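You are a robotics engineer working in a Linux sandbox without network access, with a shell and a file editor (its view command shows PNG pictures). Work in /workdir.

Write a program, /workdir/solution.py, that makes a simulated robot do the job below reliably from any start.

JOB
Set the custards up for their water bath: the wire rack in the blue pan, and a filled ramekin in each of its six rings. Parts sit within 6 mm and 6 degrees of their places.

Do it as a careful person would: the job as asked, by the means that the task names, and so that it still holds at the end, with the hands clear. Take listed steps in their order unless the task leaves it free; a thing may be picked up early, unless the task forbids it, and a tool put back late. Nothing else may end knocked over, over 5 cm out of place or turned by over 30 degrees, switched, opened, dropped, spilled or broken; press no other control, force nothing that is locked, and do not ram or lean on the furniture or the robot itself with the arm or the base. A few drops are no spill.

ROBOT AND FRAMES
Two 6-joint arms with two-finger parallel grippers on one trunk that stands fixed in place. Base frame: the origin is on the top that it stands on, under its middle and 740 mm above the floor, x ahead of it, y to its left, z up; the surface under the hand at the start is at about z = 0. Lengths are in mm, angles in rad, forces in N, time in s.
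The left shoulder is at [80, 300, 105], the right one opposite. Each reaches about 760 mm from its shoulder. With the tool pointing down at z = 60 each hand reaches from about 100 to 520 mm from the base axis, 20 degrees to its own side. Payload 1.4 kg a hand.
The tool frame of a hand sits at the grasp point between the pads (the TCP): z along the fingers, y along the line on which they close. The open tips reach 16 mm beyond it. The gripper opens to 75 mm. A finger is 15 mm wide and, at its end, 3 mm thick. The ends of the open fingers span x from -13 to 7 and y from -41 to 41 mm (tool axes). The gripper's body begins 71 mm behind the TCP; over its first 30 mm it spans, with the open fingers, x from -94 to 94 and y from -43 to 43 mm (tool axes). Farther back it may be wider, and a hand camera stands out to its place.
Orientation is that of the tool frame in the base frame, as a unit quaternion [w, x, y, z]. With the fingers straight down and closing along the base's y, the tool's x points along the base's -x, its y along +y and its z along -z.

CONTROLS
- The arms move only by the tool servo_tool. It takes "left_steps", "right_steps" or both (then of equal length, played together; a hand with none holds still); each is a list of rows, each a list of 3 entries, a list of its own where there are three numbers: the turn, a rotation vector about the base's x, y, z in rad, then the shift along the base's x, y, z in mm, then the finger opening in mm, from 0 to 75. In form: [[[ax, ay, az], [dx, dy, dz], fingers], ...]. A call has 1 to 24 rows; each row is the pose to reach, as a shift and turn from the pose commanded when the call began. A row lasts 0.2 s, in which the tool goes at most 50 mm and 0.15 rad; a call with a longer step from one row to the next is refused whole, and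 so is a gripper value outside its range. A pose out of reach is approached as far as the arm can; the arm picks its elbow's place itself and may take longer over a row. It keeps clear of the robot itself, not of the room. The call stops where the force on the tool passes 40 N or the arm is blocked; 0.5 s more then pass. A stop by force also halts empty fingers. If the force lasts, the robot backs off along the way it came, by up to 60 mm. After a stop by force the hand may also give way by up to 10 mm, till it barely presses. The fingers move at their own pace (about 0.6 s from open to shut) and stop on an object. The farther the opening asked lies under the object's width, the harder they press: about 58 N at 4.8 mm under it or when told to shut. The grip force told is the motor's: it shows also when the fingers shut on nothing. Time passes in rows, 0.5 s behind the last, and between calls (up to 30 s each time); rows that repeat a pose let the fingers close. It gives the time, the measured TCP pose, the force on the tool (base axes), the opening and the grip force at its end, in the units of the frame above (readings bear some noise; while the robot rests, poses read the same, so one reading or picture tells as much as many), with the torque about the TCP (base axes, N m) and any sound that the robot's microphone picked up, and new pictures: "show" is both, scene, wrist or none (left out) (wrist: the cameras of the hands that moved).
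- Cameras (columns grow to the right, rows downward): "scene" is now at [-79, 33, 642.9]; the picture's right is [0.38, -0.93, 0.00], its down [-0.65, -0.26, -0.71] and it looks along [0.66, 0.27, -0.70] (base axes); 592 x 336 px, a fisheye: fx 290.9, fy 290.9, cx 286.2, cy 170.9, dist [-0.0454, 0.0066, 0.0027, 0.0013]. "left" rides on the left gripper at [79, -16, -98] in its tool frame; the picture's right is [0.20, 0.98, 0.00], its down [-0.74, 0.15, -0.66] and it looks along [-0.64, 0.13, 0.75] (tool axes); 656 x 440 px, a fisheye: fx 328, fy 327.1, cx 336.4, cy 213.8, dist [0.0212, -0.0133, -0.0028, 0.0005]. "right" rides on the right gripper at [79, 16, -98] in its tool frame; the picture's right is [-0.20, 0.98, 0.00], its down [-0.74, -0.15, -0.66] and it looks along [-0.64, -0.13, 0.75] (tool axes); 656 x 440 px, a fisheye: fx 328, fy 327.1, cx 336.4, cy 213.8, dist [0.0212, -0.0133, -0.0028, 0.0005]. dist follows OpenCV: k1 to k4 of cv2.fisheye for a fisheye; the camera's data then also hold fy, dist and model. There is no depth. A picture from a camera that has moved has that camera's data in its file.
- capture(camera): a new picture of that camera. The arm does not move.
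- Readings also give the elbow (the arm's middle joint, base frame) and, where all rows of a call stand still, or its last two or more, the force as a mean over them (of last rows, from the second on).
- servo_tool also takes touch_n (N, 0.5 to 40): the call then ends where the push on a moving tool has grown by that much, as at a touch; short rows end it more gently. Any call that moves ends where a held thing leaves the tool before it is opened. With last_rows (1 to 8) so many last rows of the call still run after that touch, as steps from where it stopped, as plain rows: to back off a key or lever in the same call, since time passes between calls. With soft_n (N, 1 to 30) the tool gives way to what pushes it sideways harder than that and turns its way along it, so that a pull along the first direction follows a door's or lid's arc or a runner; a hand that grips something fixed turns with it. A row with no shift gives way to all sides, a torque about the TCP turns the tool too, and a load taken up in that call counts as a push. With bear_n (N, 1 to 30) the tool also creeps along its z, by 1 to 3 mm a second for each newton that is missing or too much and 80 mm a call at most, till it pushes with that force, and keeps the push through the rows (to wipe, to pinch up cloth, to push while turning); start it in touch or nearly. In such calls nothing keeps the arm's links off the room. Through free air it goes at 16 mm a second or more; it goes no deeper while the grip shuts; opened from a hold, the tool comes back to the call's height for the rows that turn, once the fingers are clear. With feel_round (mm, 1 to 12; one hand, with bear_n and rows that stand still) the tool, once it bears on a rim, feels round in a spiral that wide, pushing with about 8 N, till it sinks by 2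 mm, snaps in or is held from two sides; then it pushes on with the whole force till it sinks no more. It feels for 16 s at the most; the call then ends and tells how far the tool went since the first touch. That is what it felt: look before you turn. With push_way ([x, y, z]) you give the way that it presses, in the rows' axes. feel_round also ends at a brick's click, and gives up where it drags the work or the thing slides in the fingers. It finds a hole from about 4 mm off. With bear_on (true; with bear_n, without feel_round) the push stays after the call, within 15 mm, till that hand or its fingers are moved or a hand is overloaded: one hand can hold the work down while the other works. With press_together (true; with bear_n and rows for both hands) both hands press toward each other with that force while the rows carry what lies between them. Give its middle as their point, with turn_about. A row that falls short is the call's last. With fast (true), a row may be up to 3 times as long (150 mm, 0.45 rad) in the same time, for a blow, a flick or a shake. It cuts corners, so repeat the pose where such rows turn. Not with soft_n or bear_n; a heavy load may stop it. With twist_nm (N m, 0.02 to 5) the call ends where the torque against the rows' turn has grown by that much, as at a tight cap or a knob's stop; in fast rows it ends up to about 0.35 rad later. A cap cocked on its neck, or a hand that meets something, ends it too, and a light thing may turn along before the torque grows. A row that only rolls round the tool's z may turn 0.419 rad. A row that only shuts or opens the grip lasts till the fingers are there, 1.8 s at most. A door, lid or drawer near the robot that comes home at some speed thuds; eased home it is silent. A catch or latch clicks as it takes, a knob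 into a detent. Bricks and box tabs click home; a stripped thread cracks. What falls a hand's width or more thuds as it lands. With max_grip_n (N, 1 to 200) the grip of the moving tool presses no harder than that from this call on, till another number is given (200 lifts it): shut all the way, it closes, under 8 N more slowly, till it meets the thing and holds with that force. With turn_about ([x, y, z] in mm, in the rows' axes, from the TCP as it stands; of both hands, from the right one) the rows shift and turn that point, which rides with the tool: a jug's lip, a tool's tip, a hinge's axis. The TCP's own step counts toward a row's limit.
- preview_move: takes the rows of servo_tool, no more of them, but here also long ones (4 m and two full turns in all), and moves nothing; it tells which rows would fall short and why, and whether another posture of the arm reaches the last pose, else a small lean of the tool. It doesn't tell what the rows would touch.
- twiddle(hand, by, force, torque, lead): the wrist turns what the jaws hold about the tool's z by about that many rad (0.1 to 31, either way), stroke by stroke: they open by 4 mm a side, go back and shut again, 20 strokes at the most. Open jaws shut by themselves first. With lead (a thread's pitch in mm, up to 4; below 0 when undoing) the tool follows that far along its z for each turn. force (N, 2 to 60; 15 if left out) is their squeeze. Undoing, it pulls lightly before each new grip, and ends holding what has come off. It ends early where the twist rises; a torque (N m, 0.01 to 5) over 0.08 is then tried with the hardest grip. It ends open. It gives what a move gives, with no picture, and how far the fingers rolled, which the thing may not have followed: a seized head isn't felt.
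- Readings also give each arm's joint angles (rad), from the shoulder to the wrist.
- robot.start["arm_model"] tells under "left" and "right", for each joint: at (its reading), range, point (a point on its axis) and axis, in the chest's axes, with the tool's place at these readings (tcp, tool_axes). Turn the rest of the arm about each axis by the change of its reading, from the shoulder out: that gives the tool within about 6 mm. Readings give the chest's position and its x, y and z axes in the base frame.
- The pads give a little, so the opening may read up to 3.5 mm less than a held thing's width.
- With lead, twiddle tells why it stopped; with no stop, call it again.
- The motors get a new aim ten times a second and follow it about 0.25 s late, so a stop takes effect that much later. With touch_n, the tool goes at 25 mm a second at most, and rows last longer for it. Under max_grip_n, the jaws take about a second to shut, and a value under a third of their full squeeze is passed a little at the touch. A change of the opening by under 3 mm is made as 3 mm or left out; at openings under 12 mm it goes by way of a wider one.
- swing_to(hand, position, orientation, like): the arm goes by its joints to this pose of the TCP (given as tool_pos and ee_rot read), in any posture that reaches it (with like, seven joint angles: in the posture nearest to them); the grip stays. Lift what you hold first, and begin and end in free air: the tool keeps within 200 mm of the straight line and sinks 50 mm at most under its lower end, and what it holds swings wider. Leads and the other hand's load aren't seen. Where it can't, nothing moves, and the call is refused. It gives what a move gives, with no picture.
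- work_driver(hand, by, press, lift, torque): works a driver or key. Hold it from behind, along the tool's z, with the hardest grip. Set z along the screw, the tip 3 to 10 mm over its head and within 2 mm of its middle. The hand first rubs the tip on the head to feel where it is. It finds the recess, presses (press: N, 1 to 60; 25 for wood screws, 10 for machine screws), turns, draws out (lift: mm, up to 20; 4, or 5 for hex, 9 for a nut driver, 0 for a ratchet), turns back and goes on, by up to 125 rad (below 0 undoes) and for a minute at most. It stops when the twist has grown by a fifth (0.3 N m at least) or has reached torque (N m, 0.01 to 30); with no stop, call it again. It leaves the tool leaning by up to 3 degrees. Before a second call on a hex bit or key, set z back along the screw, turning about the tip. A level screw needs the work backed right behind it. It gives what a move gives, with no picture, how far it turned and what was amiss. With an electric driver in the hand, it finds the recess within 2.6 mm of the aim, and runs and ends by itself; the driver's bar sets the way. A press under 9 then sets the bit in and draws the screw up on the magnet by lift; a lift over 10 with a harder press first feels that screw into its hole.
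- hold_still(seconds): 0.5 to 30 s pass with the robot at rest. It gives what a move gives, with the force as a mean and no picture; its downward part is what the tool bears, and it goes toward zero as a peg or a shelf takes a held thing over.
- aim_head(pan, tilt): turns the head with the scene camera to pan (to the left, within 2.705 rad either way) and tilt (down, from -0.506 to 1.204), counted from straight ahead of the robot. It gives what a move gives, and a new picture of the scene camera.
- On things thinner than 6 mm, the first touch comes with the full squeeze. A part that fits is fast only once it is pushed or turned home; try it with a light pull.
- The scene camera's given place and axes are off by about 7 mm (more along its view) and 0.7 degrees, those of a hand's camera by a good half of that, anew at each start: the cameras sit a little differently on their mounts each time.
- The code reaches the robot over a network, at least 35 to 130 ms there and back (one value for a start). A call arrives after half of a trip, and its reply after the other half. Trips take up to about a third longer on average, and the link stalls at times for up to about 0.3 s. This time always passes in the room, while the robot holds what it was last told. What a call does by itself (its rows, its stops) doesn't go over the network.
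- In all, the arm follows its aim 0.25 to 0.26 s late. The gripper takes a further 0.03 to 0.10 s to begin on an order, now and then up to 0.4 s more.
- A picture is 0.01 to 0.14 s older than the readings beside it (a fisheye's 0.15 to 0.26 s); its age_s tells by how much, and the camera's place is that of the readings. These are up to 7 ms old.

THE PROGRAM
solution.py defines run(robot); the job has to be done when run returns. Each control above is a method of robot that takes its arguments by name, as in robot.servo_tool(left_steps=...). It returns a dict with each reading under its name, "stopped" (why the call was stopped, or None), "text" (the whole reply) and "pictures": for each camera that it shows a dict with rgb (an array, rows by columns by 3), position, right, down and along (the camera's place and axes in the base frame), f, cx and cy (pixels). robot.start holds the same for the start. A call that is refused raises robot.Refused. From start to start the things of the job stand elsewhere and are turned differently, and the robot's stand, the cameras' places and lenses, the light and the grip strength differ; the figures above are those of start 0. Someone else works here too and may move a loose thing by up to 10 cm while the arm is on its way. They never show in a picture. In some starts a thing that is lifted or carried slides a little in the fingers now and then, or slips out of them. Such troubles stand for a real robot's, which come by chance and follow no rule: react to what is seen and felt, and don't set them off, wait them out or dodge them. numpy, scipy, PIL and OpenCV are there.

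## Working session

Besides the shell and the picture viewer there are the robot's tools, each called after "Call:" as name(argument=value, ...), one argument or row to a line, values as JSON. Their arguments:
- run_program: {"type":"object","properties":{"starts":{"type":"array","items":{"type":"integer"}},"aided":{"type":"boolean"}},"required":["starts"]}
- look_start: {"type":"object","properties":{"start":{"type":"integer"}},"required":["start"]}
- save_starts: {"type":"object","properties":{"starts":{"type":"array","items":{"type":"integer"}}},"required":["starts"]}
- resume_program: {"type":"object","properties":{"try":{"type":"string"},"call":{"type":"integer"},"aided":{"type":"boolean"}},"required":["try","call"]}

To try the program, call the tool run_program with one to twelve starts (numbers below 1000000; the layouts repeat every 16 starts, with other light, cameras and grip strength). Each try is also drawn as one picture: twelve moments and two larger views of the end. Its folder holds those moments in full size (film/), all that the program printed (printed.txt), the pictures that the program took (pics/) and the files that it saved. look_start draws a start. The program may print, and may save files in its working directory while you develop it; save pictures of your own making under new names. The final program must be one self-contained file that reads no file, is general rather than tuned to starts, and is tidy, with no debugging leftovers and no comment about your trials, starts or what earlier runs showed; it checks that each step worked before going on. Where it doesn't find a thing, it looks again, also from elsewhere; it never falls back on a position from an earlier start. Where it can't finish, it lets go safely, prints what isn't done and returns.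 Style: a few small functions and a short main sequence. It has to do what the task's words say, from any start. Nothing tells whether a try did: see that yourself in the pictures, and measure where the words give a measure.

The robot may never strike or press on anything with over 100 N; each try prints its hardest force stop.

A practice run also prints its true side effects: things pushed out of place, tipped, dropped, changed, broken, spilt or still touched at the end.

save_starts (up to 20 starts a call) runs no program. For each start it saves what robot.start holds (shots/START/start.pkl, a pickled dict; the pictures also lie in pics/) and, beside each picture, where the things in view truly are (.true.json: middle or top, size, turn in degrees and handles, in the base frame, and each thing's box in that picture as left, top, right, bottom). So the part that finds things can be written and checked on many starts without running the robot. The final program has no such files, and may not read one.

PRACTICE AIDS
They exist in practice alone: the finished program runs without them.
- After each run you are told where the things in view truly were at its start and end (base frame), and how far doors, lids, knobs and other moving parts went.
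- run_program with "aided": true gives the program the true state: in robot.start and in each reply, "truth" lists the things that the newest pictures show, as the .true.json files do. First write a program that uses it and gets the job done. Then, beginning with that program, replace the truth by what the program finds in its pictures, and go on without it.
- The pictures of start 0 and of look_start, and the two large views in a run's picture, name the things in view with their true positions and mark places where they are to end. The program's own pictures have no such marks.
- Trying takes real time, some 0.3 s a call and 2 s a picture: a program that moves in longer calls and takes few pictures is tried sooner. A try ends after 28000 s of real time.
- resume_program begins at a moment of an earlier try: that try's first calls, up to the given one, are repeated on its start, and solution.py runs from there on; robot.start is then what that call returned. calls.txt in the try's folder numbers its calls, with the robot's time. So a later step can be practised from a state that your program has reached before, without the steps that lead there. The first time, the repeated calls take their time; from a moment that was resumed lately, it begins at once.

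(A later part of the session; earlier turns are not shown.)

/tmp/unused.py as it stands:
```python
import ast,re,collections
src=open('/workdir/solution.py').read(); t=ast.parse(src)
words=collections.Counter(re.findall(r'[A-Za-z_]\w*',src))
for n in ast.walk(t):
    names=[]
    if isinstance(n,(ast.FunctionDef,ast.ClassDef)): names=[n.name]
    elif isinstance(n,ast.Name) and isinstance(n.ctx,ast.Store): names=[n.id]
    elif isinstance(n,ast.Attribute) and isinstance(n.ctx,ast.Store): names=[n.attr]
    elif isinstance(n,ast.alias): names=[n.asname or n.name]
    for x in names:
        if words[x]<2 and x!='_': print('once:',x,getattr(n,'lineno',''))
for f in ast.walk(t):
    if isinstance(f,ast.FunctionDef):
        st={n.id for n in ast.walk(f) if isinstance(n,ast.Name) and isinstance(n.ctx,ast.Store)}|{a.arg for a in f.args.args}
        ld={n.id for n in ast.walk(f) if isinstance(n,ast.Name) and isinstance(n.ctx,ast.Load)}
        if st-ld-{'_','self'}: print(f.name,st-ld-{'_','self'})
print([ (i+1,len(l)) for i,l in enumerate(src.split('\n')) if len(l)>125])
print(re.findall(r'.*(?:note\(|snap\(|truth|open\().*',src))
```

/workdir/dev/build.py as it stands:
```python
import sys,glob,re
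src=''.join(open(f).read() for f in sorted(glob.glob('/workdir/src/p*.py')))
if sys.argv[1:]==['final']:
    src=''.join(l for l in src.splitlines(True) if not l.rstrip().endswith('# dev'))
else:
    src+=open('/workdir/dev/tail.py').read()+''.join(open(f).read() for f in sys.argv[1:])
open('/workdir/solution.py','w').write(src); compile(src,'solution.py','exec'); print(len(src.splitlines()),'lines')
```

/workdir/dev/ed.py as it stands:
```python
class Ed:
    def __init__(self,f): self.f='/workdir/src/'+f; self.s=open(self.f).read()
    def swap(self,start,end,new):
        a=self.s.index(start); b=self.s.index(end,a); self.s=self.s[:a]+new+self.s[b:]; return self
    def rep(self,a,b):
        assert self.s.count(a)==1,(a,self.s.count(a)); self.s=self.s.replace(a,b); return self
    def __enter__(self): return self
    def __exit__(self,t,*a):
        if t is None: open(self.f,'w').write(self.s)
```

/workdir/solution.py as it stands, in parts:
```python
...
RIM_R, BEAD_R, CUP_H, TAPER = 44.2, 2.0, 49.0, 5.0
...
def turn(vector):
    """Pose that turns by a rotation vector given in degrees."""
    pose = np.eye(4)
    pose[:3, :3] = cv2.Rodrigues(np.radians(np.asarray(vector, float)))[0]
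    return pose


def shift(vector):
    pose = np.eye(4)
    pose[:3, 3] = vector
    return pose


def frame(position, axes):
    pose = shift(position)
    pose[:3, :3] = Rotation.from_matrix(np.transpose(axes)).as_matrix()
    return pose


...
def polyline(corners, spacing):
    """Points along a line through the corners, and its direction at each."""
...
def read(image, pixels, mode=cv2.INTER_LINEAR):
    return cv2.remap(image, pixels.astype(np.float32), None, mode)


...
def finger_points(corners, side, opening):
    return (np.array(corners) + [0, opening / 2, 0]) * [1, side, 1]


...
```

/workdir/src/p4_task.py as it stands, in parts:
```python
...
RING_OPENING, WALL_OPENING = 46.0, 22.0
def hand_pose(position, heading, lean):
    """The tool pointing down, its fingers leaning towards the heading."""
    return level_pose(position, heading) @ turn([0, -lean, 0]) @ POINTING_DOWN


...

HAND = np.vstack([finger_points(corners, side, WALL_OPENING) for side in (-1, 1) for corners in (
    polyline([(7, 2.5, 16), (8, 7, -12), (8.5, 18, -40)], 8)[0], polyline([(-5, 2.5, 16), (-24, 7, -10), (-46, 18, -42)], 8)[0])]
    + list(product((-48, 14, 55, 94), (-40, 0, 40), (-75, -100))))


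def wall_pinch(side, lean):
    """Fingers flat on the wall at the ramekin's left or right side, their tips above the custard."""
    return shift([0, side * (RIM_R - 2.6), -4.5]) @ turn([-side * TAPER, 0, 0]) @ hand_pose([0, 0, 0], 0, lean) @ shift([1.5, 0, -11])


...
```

```bash
cd /workdir; cat > /tmp/e.py <<'E'
exec(open('/workdir/dev/ed.py').read())
with Ed('p4_task.py') as e:
    e.rep('''HAND = np.vstack([finger_points(corners, side, WALL_OPENING) for side in (-1, 1) for corners in (
    polyline([(7, 2.5, 16), (8, 7, -12), (8.5, 18, -40)], 8)[0], polyline([(-5, 2.5, 16), (-24, 7, -10), (-46, 18, -42)], 8)[0])]
    + list(product((-48, 14, 55, 94), (-40, 0, 40), (-75, -100))))
''','''# Points on the fingers' outer edges and on the gripper's body, in the tool frame.
FINGER_EDGES = [(7, 2.5, 16), (8, 7, -12), (8.5, 18, -40)], [(-5, 2.5, 16), (-24, 7, -10), (-46, 18, -42)]
HAND = np.vstack([finger_points(polyline(edge, 8)[0], side, WALL_OPENING) for side in (-1, 1) for edge in FINGER_EDGES]
                 + list(product((-48, 14, 55, 94), (-40, 0, 40), (-75, -100))))
''')
    e.rep('''    return shift([0, side * (RIM_R - 2.6), -4.5]) @ turn([-side * TAPER, 0, 0]) @ hand_pose([0, 0, 0], 0, lean) @ shift([1.5, 0, -11])
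''','''    wall = shift([0, side * (RIM_R - 2.6), -4.5]) @ turn([-side * TAPER, 0, 0])
    return wall @ hand_pose([0, 0, 0], 0, lean) @ shift([1.5, 0, -11])
''')
E
python3 /tmp/e.py; python3 dev/build.py final; python3 /tmp/unused.py; cp solution.py /tmp/final_v1.py
```

```text
1188 lines
once: run 1179
custard_probe {'width'}
china_probe {'width'}
finger_probe {'width'}
rack_outline {'eye'}
[]
[]
```

Call:
run_program(
  starts=[1000,1001,1002,1003,1004,1005,1006,1007,1008,1009,1010,1011],
)

```text
start 1000: the program ran to its end; ended at 887 s after 569 calls; force stops 0; side effects: none; picture: runs/032_start1000/film.png
truly, at the start (base frame, mm): enamel pan middle [372.0, 227.0, 25.0], turned -89.0 degrees; wire rack middle [383.0, 575.0, 47.0], turned -1.0 degrees; filled ramekin middle [155.0, -192.0, 31.0], turned -168.0 degrees; filled ramekin middle [408.0, -235.0, 31.0], turned 175.0 degrees; filled ramekin middle [534.0, -227.0, 29.0], turned -128.0 degrees; filled ramekin middle [219.0, -52.0, 34.0], turned -21.0 degrees; filled ramekin middle [338.0, -52.0, 34.0], turned 2.0 degrees; filled ramekin middle [544.0, -68.0, 24.0], turned -13.0 degrees; bath leaflet middle [609.0, 232.0, 133.0], turned -88.0 degrees; ramekin board middle [338.0, -111.0, 5.0], turned -90.0 degrees
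truly, at the end (base frame, mm): enamel pan middle [372.0, 227.0, 25.0], turned -89.0 degrees; wire rack middle [373.0, 227.0, 51.0], turned -89.0 degrees; filled ramekin middle [429.0, 120.0, 37.0], turned -156.0 degrees; filled ramekin middle [318.0, 335.0, 37.0], turned 4.0 degrees; filled ramekin middle [322.0, 118.0, 37.0], turned -11.0 degrees; filled ramekin middle [426.0, 337.0, 37.0], turned 51.0 degrees; filled ramekin middle [429.0, 228.0, 37.0], turned 73.0 degrees; filled ramekin middle [319.0, 227.0, 37.0], turned 107.0 degrees; ramekin board middle [338.0, -111.0, 5.0], turned -90.0 degrees; bath leaflet middle [609.0, 232.0, 133.0], turned -88.0 degrees
Setback: cannot see the ramekin
The rack and all six ramekins are set.

start 1001: the program ran to its end; ended at 825 s after 560 calls; force stops 0; side effects: none; picture: runs/032_start1001/film.png
truly, at the start (base frame, mm): enamel pan middle [386.0, 235.0, 25.0], turned -86.0 degrees; wire rack middle [414.0, 566.0, 47.0], turned 0.0 degrees; filled ramekin middle [154.0, -203.0, 31.0], turned -103.0 degrees; filled ramekin middle [292.0, -192.0, 34.0], turned -127.0 degrees; filled ramekin middle [480.0, -151.0, 34.0], turned -6.0 degrees; filled ramekin middle [129.0, 4.0, 29.0], turned -28.0 degrees; filled ramekin middle [329.0, -27.0, 34.0], turned 4.0 degrees; filled ramekin middle [447.0, -22.0, 34.0], turned 27.0 degrees; bath leaflet middle [623.0, 230.0, 133.0], turned -90.0 degrees; ramekin board middle [331.0, -86.0, 5.0], turned -88.0 degrees
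truly, at the end (base frame, mm): enamel pan middle [386.0, 235.0, 25.0], turned -86.0 degrees; wire rack middle [388.0, 235.0, 51.0], turned -85.0 degrees; filled ramekin middle [327.0, 337.0, 37.0], turned -40.0 degrees; filled ramekin middle [334.0, 231.0, 37.0], turned -19.0 degrees; filled ramekin middle [343.0, 121.0, 37.0], turned 99.0 degrees; filled ramekin middle [434.0, 347.0, 37.0], turned 149.0 degrees; filled ramekin middle [443.0, 239.0, 37.0], turned 62.0 degrees; filled ramekin middle [453.0, 131.0, 37.0], turned 143.0 degrees; ramekin board middle [331.0, -86.0, 5.0], turned -88.0 degrees; bath leaflet middle [623.0, 230.0, 133.0], turned -90.0 degrees
The rack and all six ramekins are set.

start 1002: the program ran to its end; ended at 775 s after 520 calls; force stops 0; side effects: none; picture: runs/032_start1002/film.png
truly, at the start (base frame, mm): enamel pan middle [373.0, 244.0, 25.0], turned -95.0 degrees; wire rack middle [340.0, 570.0, 47.0], turned -8.0 degrees; filled ramekin middle [163.0, -135.0, 32.0], turned 86.0 degrees; filled ramekin middle [340.0, -150.0, 34.0], turned -64.0 degrees; filled ramekin middle [499.0, -212.0, 30.0], turned 144.0 degrees; filled ramekin middle [140.0, 11.0, 30.0], turned 41.0 degrees; filled ramekin middle [335.0, -31.0, 34.0], turned 5.0 degrees; filled ramekin middle [524.0, -53.0, 30.0], turned 150.0 degrees; bath leaflet middle [623.0, 230.0, 133.0], turned -90.0 degrees; ramekin board middle [338.0, -90.0, 5.0], turned -87.0 degrees
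truly, at the end (base frame, mm): enamel pan middle [373.0, 244.0, 25.0], turned -95.0 degrees; wire rack middle [372.0, 243.0, 51.0], turned -95.0 degrees; filled ramekin middle [418.0, 130.0, 37.0], turned 122.0 degrees; filled ramekin middle [327.0, 355.0, 37.0], turned 97.0 degrees; filled ramekin middle [308.0, 139.0, 37.0], turned -113.0 degrees; filled ramekin middle [435.0, 346.0, 37.0], turned -164.0 degrees; filled ramekin middle [427.0, 240.0, 37.0], turned 61.0 degrees; filled ramekin middle [319.0, 248.0, 37.0], turned -112.0 degrees; ramekin board middle [338.0, -90.0, 5.0], turned -87.0 degrees
The rack and all six ramekins are set.

start 1003: the program ran to its end; ended at 861 s after 570 calls; force stops 0; side effects: none; picture: runs/032_start1003/film.png
truly, at the start (base frame, mm): enamel pan middle [338.0, 166.0, 25.0], turned -88.0 degrees; wire rack middle [299.0, 530.0, 47.0], turned -5.0 degrees; filled ramekin middle [163.0, -94.0, 34.0], turned -92.0 degrees; filled ramekin middle [318.0, -204.0, 34.0], turned -67.0 degrees; filled ramekin middle [490.0, -236.0, 33.0], turned 177.0 degrees; filled ramekin middle [133.0, 44.0, 24.0], turned 116.0 degrees; filled ramekin middle [318.0, -86.0, 34.0], turned 2.0 degrees; filled ramekin middle [453.0, -113.0, 34.0], turned -163.0 degrees; ramekin board middle [318.0, -145.0, 5.0], turned -90.0 degrees; bath leaflet middle [573.0, 180.0, 133.0], turned -90.0 degrees
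truly, at the end (base frame, mm): enamel pan middle [338.0, 166.0, 25.0], turned -88.0 degrees; wire rack middle [337.0, 164.0, 51.0], turned -88.0 degrees; filled ramekin middle [391.0, 164.0, 37.0], turned -55.0 degrees; filled ramekin middle [281.0, 270.0, 37.0], turned 125.0 degrees; filled ramekin middle [287.0, 54.0, 37.0], turned -64.0 degrees; filled ramekin middle [389.0, 275.0, 37.0], turned -117.0 degrees; filled ramekin middle [395.0, 58.0, 37.0], turned 157.0 degrees; filled ramekin middle [284.0, 162.0, 37.0], turned -79.0 degrees; ramekin board middle [318.0, -145.0, 5.0], turned -90.0 degrees; bath leaflet middle [573.0, 180.0, 133.0], turned -90.0 degrees
Setback: stopped in row 7 (left hand): the held thing left the tool; the commanded pose is now the measured one
The rack and all six ramekins are set.

start 1004: the program ran to its end; ended at 1025 s after 658 calls; force stops 0; side effects: none; picture: runs/032_start1004/film.png
truly, at the start (base frame, mm): enamel pan middle [374.0, 209.0, 25.0], turned -90.0 degrees; wire rack middle [362.0, 578.0, 47.0], turned -1.0 degrees; filled ramekin middle [192.0, -230.0, 30.0], turned -34.0 degrees; filled ramekin middle [364.0, -245.0, 24.0], turned -92.0 degrees; filled ramekin middle [474.0, -187.0, 34.0], turned -178.0 degrees; filled ramekin middle [232.0, -34.0, 34.0], turned -21.0 degrees; filled ramekin middle [351.0, -34.0, 34.0], turned 2.0 degrees; filled ramekin middle [469.0, -33.0, 34.0], turned 25.0 degrees; bath leaflet middle [623.0, 230.0, 133.0], turned -90.0 degrees; ramekin board middle [351.0, -93.0, 5.0], turned -90.0 degrees
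truly, at the end (base frame, mm): enamel pan middle [374.0, 209.0, 25.0], turned -90.0 degrees; wire rack middle [373.0, 208.0, 51.0], turned -90.0 degrees; filled ramekin middle [428.0, 101.0, 37.0], turned 101.0 degrees; filled ramekin middle [318.0, 209.0, 37.0], turned 9.0 degrees; filled ramekin middle [318.0, 100.0, 37.0], turned -85.0 degrees; filled ramekin middle [430.0, 314.0, 37.0], turned -143.0 degrees; filled ramekin middle [427.0, 207.0, 37.0], turned 68.0 degrees; filled ramekin middle [320.0, 317.0, 37.0], turned -97.0 degrees; ramekin board middle [351.0, -93.0, 5.0], turned -90.0 degrees
Setback: the rack does not sit in the middle of the pan
Setback: stopped in row 8 (left hand): the held thing left the tool; the commanded pose is now the measured one
Setback: stopped in row 8 (right hand): the held thing left the tool; the commanded pose is now the measured one
The rack and all six ramekins are set.

start 1005: the program ran to its end; ended at 868 s after 591 calls; force stops 0; side effects: none; picture: runs/032_start1005/film.png
truly, at the start (base frame, mm): enamel pan middle [368.0, 230.0, 25.0], turned -90.0 degrees; wire rack middle [371.0, 572.0, 47.0], turned -2.0 degrees; filled ramekin middle [155.0, -164.0, 24.0], turned 94.0 degrees; filled ramekin middle [388.0, -151.0, 34.0], turned -70.0 degrees; filled ramekin middle [519.0, -218.0, 32.0], turned -81.0 degrees; filled ramekin middle [259.0, -16.0, 34.0], turned 34.0 degrees; filled ramekin middle [394.0, -32.0, 34.0], turned -1.0 degrees; filled ramekin middle [513.0, -38.0, 34.0], turned 22.0 degrees; bath leaflet middle [599.0, 234.0, 133.0], turned -91.0 degrees; ramekin board middle [391.0, -92.0, 5.0], turned -93.0 degrees
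truly, at the end (base frame, mm): enamel pan middle [368.0, 230.0, 25.0], turned -90.0 degrees; wire rack middle [367.0, 229.0, 51.0], turned -90.0 degrees; filled ramekin middle [421.0, 231.0, 37.0], turned -171.0 degrees; filled ramekin middle [313.0, 338.0, 37.0], turned 107.0 degrees; filled ramekin middle [312.0, 123.0, 37.0], turned 33.0 degrees; filled ramekin middle [421.0, 337.0, 37.0], turned 100.0 degrees; filled ramekin middle [422.0, 121.0, 37.0], turned 137.0 degrees; filled ramekin middle [312.0, 230.0, 37.0], turned 109.0 degrees; ramekin board middle [391.0, -92.0, 5.0], turned -93.0 degrees; bath leaflet middle [599.0, 234.0, 133.0], turned -91.0 degrees
The rack and all six ramekins are set.

start 1006: the program ran to its end; ended at 918 s after 597 calls; force stops 0; side effects: none; picture: runs/032_start1006/film.png
truly, at the start (base frame, mm): enamel pan middle [376.0, 243.0, 25.0], turned -89.0 degrees; wire rack middle [346.0, 551.0, 47.0], turned 5.0 degrees; filled ramekin middle [302.0, -207.0, 34.0], turned 145.0 degrees; filled ramekin middle [433.0, -197.0, 34.0], turned 9.0 degrees; filled ramekin middle [589.0, -175.0, 30.0], turned -179.0 degrees; filled ramekin middle [206.0, -15.0, 30.0], turned 62.0 degrees; filled ramekin middle [397.0, -46.0, 34.0], turned 4.0 degrees; filled ramekin middle [599.0, -66.0, 24.0], turned -10.0 degrees; ramekin board middle [398.0, -105.0, 5.0], turned -88.0 degrees; bath leaflet middle [631.0, 242.0, 133.0], turned -91.0 degrees
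truly, at the end (base frame, mm): enamel pan middle [376.0, 243.0, 25.0], turned -89.0 degrees; wire rack middle [377.0, 242.0, 51.0], turned -89.0 degrees; filled ramekin middle [434.0, 134.0, 37.0], turned -135.0 degrees; filled ramekin middle [322.0, 350.0, 37.0], turned 160.0 degrees; filled ramekin middle [326.0, 134.0, 37.0], turned -68.0 degrees; filled ramekin middle [430.0, 351.0, 37.0], turned 153.0 degrees; filled ramekin middle [431.0, 243.0, 37.0], turned 115.0 degrees; filled ramekin middle [323.0, 241.0, 37.0], turned 135.0 degrees; ramekin board middle [398.0, -105.0, 5.0], turned -88.0 degrees
The rack and all six ramekins are set.

start 1007: the program ran to its end; ended at 936 s after 621 calls; force stops 0; side effects: none; picture: runs/032_start1007/film.png
truly, at the start (base frame, mm): enamel pan middle [377.0, 248.0, 25.0], turned -92.0 degrees; wire rack middle [370.0, 565.0, 47.0], turned 2.0 degrees; filled ramekin middle [228.0, -181.0, 34.0], turned -84.0 degrees; filled ramekin middle [383.0, -180.0, 34.0], turned -66.0 degrees; filled ramekin middle [530.0, -181.0, 31.0], turned -84.0 degrees; filled ramekin middle [123.0, -24.0, 24.0], turned 88.0 degrees; filled ramekin middle [333.0, -49.0, 34.0], turned 8.0 degrees; filled ramekin middle [451.0, -36.0, 34.0], turned 31.0 degrees; ramekin board middle [340.0, -108.0, 5.0], turned -84.0 degrees; bath leaflet middle [627.0, 219.0, 133.0], turned -89.0 degrees
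truly, at the end (base frame, mm): enamel pan middle [377.0, 248.0, 25.0], turned -92.0 degrees; wire rack middle [376.0, 246.0, 51.0], turned -92.0 degrees; filled ramekin middle [425.0, 136.0, 37.0], turned -5.0 degrees; filled ramekin middle [323.0, 249.0, 37.0], turned 49.0 degrees; filled ramekin middle [319.0, 141.0, 37.0], turned 18.0 degrees; filled ramekin middle [435.0, 351.0, 37.0], turned -97.0 degrees; filled ramekin middle [431.0, 244.0, 37.0], turned 51.0 degrees; filled ramekin middle [328.0, 356.0, 37.0], turned 168.0 degrees; ramekin board middle [340.0, -108.0, 5.0], turned -84.0 degrees
Setback: stopped in row 7 (left hand): the held thing left the tool; the commanded pose is now the measured one
Setback: stopped in row 5 (left hand): the held thing left the tool; the commanded pose is now the measured one
Setback: stopped in row 7 (left hand): the held thing left the tool; the commanded pose is now the measured one
The rack and all six ramekins are set.

start 1008: the program ran to its end; ended at 901 s after 590 calls; force stops 0; side effects: none; picture: runs/032_start1008/film.png
truly, at the start (base frame, mm): enamel pan middle [395.0, 216.0, 25.0], turned -91.0 degrees; wire rack middle [358.0, 568.0, 47.0], turned -3.0 degrees; filled ramekin middle [194.0, -211.0, 31.0], turned -54.0 degrees; filled ramekin middle [355.0, -171.0, 34.0], turned -76.0 degrees; filled ramekin middle [472.0, -189.0, 34.0], turned -53.0 degrees; filled ramekin middle [174.0, 28.0, 24.0], turned -96.0 degrees; filled ramekin middle [373.0, -53.0, 34.0], turned -7.0 degrees; filled ramekin middle [491.0, -72.0, 34.0], turned 16.0 degrees; ramekin board middle [364.0, -112.0, 5.0], turned -99.0 degrees; bath leaflet middle [623.0, 230.0, 133.0], turned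 -90.0 degrees
truly, at the end (base frame, mm): enamel pan middle [395.0, 216.0, 25.0], turned -91.0 degrees; wire rack middle [396.0, 215.0, 51.0], turned -91.0 degrees; filled ramekin middle [449.0, 107.0, 37.0], turned 64.0 degrees; filled ramekin middle [344.0, 323.0, 37.0], turned 98.0 degrees; filled ramekin middle [342.0, 108.0, 37.0], turned 45.0 degrees; filled ramekin middle [453.0, 321.0, 37.0], turned -24.0 degrees; filled ramekin middle [450.0, 213.0, 37.0], turned 133.0 degrees; filled ramekin middle [342.0, 215.0, 37.0], turned 130.0 degrees; ramekin board middle [364.0, -112.0, 5.0], turned -99.0 degrees
The rack and all six ramekins are set.

start 1009: the program ran to its end; ended at 890 s after 595 calls; force stops 0; side effects: none; picture: runs/032_start1009/film.png
truly, at the start (base frame, mm): enamel pan middle [376.0, 221.0, 25.0], turned -89.0 degrees; wire rack middle [354.0, 580.0, 47.0], turned -5.0 degrees; filled ramekin middle [211.0, -231.0, 24.0], turned -176.0 degrees; filled ramekin middle [345.0, -165.0, 34.0], turned -75.0 degrees; filled ramekin middle [537.0, -241.0, 29.0], turned 157.0 degrees; filled ramekin middle [178.0, 101.0, 24.0], turned 7.0 degrees; filled ramekin middle [361.0, -47.0, 34.0], turned -6.0 degrees; filled ramekin middle [479.0, -64.0, 34.0], turned 17.0 degrees; ramekin board middle [353.0, -106.0, 5.0], turned -98.0 degrees; bath leaflet middle [623.0, 230.0, 133.0], turned -90.0 degrees
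truly, at the end (base frame, mm): enamel pan middle [376.0, 221.0, 25.0], turned -89.0 degrees; wire rack middle [375.0, 223.0, 51.0], turned -90.0 degrees; filled ramekin middle [431.0, 115.0, 37.0], turned -56.0 degrees; filled ramekin middle [321.0, 331.0, 37.0], turned 111.0 degrees; filled ramekin middle [321.0, 116.0, 37.0], turned -67.0 degrees; filled ramekin middle [430.0, 332.0, 37.0], turned 72.0 degrees; filled ramekin middle [428.0, 222.0, 37.0], turned 57.0 degrees; filled ramekin middle [320.0, 222.0, 37.0], turned 111.0 degrees; ramekin board middle [353.0, -106.0, 5.0], turned -98.0 degrees
The rack and all six ramekins are set.

start 1010: the program ran to its end; ended at 855 s after 576 calls; force stops 0; side effects: none; picture: runs/032_start1010/film.png
truly, at the start (base frame, mm): enamel pan middle [369.0, 240.0, 25.0], turned -88.0 degrees; wire rack middle [353.0, 549.0, 47.0], turned 0.0 degrees; filled ramekin middle [165.0, -206.0, 30.0], turned 12.0 degrees; filled ramekin middle [326.0, -152.0, 34.0], turned -75.0 degrees; filled ramekin middle [468.0, -247.0, 30.0], turned 55.0 degrees; filled ramekin middle [188.0, 108.0, 24.0], turned -96.0 degrees; filled ramekin middle [344.0, -35.0, 34.0], turned -6.0 degrees; filled ramekin middle [528.0, -106.0, 30.0], turned -141.0 degrees; bath leaflet middle [630.0, 223.0, 133.0], turned -89.0 degrees; ramekin board middle [335.0, -93.0, 5.0], turned -98.0 degrees
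truly, at the end (base frame, mm): enamel pan middle [369.0, 240.0, 25.0], turned -88.0 degrees; wire rack middle [369.0, 239.0, 51.0], turned -89.0 degrees; filled ramekin middle [426.0, 132.0, 37.0], turned 30.0 degrees; filled ramekin middle [313.0, 347.0, 37.0], turned 52.0 degrees; filled ramekin middle [318.0, 131.0, 37.0], turned 160.0 degrees; filled ramekin middle [420.0, 349.0, 37.0], turned -31.0 degrees; filled ramekin middle [424.0, 240.0, 37.0], turned 64.0 degrees; filled ramekin middle [315.0, 237.0, 37.0], turned -1.0 degrees; ramekin board middle [335.0, -93.0, 5.0], turned -98.0 degrees
Setback: cannot see the rack
The rack and all six ramekins are set.

start 1011: the program ran to its end; ended at 909 s after 617 calls; force stops 0; side effects: none; picture: runs/032_start1011/film.png
truly, at the start (base frame, mm): enamel pan middle [370.0, 217.0, 25.0], turned -89.0 degrees; wire rack middle [341.0, 539.0, 47.0], turned 5.0 degrees; filled ramekin middle [227.0, -235.0, 30.0], turned -98.0 degrees; filled ramekin middle [338.0, -238.0, 30.0], turned 91.0 degrees; filled ramekin middle [509.0, -221.0, 34.0], turned 65.0 degrees; filled ramekin middle [242.0, -38.0, 34.0], turned -25.0 degrees; filled ramekin middle [360.0, -47.0, 34.0], turned -2.0 degrees; filled ramekin middle [479.0, -55.0, 34.0], turned 21.0 degrees; ramekin board middle [356.0, -106.0, 5.0], turned -94.0 degrees; bath leaflet middle [623.0, 230.0, 133.0], turned -90.0 degrees
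truly, at the end (base frame, mm): enamel pan middle [370.0, 217.0, 25.0], turned -89.0 degrees; wire rack middle [371.0, 218.0, 51.0], turned -89.0 degrees; filled ramekin middle [316.0, 325.0, 37.0], turned 43.0 degrees; filled ramekin middle [318.0, 217.0, 37.0], turned -169.0 degrees; filled ramekin middle [320.0, 109.0, 37.0], turned 177.0 degrees; filled ramekin middle [424.0, 328.0, 37.0], turned 42.0 degrees; filled ramekin middle [426.0, 220.0, 37.0], turned 60.0 degrees; filled ramekin middle [429.0, 110.0, 37.0], turned 122.0 degrees; ramekin board middle [356.0, -106.0, 5.0], turned -94.0 degrees
Setback: cannot see the ramekin
The rack and all six ramekins are set.
```

```bash
cd /workdir; ls runs/032_start1004; cat > dev/measure.py <<'E'
import numpy as np
D={
1000:((372,227,-89),(373,227,-89),[(429,120),(318,335),(322,118),(426,337),(429,228),(319,227)]),
1001:((386,235,-86),(388,235,-85),[(327,337),(334,231),(343,121),(434,347),(443,239),(453,131)]),
1002:((373,244,-95),(372,243,-95),[(418,130),(327,355),(308,139),(435,346),(427,240),(319,248)]),
1003:((338,166,-88),(337,164,-88),[(391,164),(281,270),(287,54),(389,275),(395,58),(284,162)]),
1004:((374,209,-90),(373,208,-90),[(428,101),(318,209),(318,100),(430,314),(427,207),(320,317)]),
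1005:((368,230,-90),(367,229,-90),[(421,231),(313,338),(312,123),(421,337),(422,121),(312,230)]),
1006:((376,243,-89),(377,242,-89),[(434,134),(322,350),(326,134),(430,351),(431,243),(323,241)]),
1007:((377,248,-92),(376,246,-92),[(425,136),(323,249),(319,141),(435,351),(431,244),(328,356)]),
1008:((395,216,-91),(396,215,-91),[(449,107),(344,323),(342,108),(453,321),(450,213),(342,215)]),
1009:((376,221,-89),(375,223,-90),[(431,115),(321,331),(321,116),(430,332),(428,222),(320,222)]),
1010:((369,240,-88),(369,239,-89),[(426,132),(313,347),(318,131),(420,349),(424,240),(315,237)]),
1011:((370,217,-89),(371,218,-89),[(316,325),(318,217),(320,109),(424,328),(426,220),(429,110)]),
}
def rings(p):
    a=np.radians(p[2]); R=np.array([[np.cos(a),-np.sin(a)],[np.sin(a),np.cos(a)]])
    return np.array([(x,y) for x in (-108,0,108) for y in (-54,54)])@R.T+p[:2]
for s,(pan,rack,cups) in D.items():
    d=np.linalg.norm(np.array(cups)[:,None]-rings(rack),axis=2); e=np.linalg.norm(np.array(cups)[:,None]-rings(pan),axis=2)
    print(s,'rack off %.1f mm %d deg'%(np.hypot(pan[0]-rack[0],pan[1]-rack[1]),abs(pan[2]-rack[2])),'| rings filled',len(set(d.argmin(1))),'worst cup %.1f (vs pan-centred %.1f)'%(d.min(1).max(),e.min(1).max()))
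E
python3 dev/measure.py
```

```text
calls.txt
film
film.png
pics
printed.txt
solution.py
1000 rack off 1.0 mm 0 deg | rings filled 6 worst cup 2.0 (vs pan-centred 3.0)
1001 rack off 2.0 mm 1 deg | rings filled 6 worst cup 2.4 (vs pan-centred 5.6)
1002 rack off 1.4 mm 0 deg | rings filled 6 worst cup 2.1 (vs pan-centred 2.8)
1003 rack off 2.2 mm 0 deg | rings filled 6 worst cup 2.2 (vs pan-centred 4.0)
1004 rack off 1.4 mm 0 deg | rings filled 6 worst cup 3.6 (vs pan-centred 3.6)
1005 rack off 1.4 mm 0 deg | rings filled 6 worst cup 2.2 (vs pan-centred 2.2)
1006 rack off 1.4 mm 0 deg | rings filled 6 worst cup 1.5 (vs pan-centred 2.9)
1007 rack off 2.2 mm 0 deg | rings filled 6 worst cup 2.2 (vs pan-centred 3.1)
1008 rack off 1.4 mm 0 deg | rings filled 6 worst cup 1.9 (vs pan-centred 3.0)
1009 rack off 2.2 mm 1 deg | rings filled 6 worst cup 2.0 (vs pan-centred 4.9)
1010 rack off 1.0 mm 1 deg | rings filled 6 worst cup 1.5 (vs pan-centred 2.1)
1011 rack off 1.4 mm 0 deg | rings filled 6 worst cup 2.3 (vs pan-centred 3.1)
```

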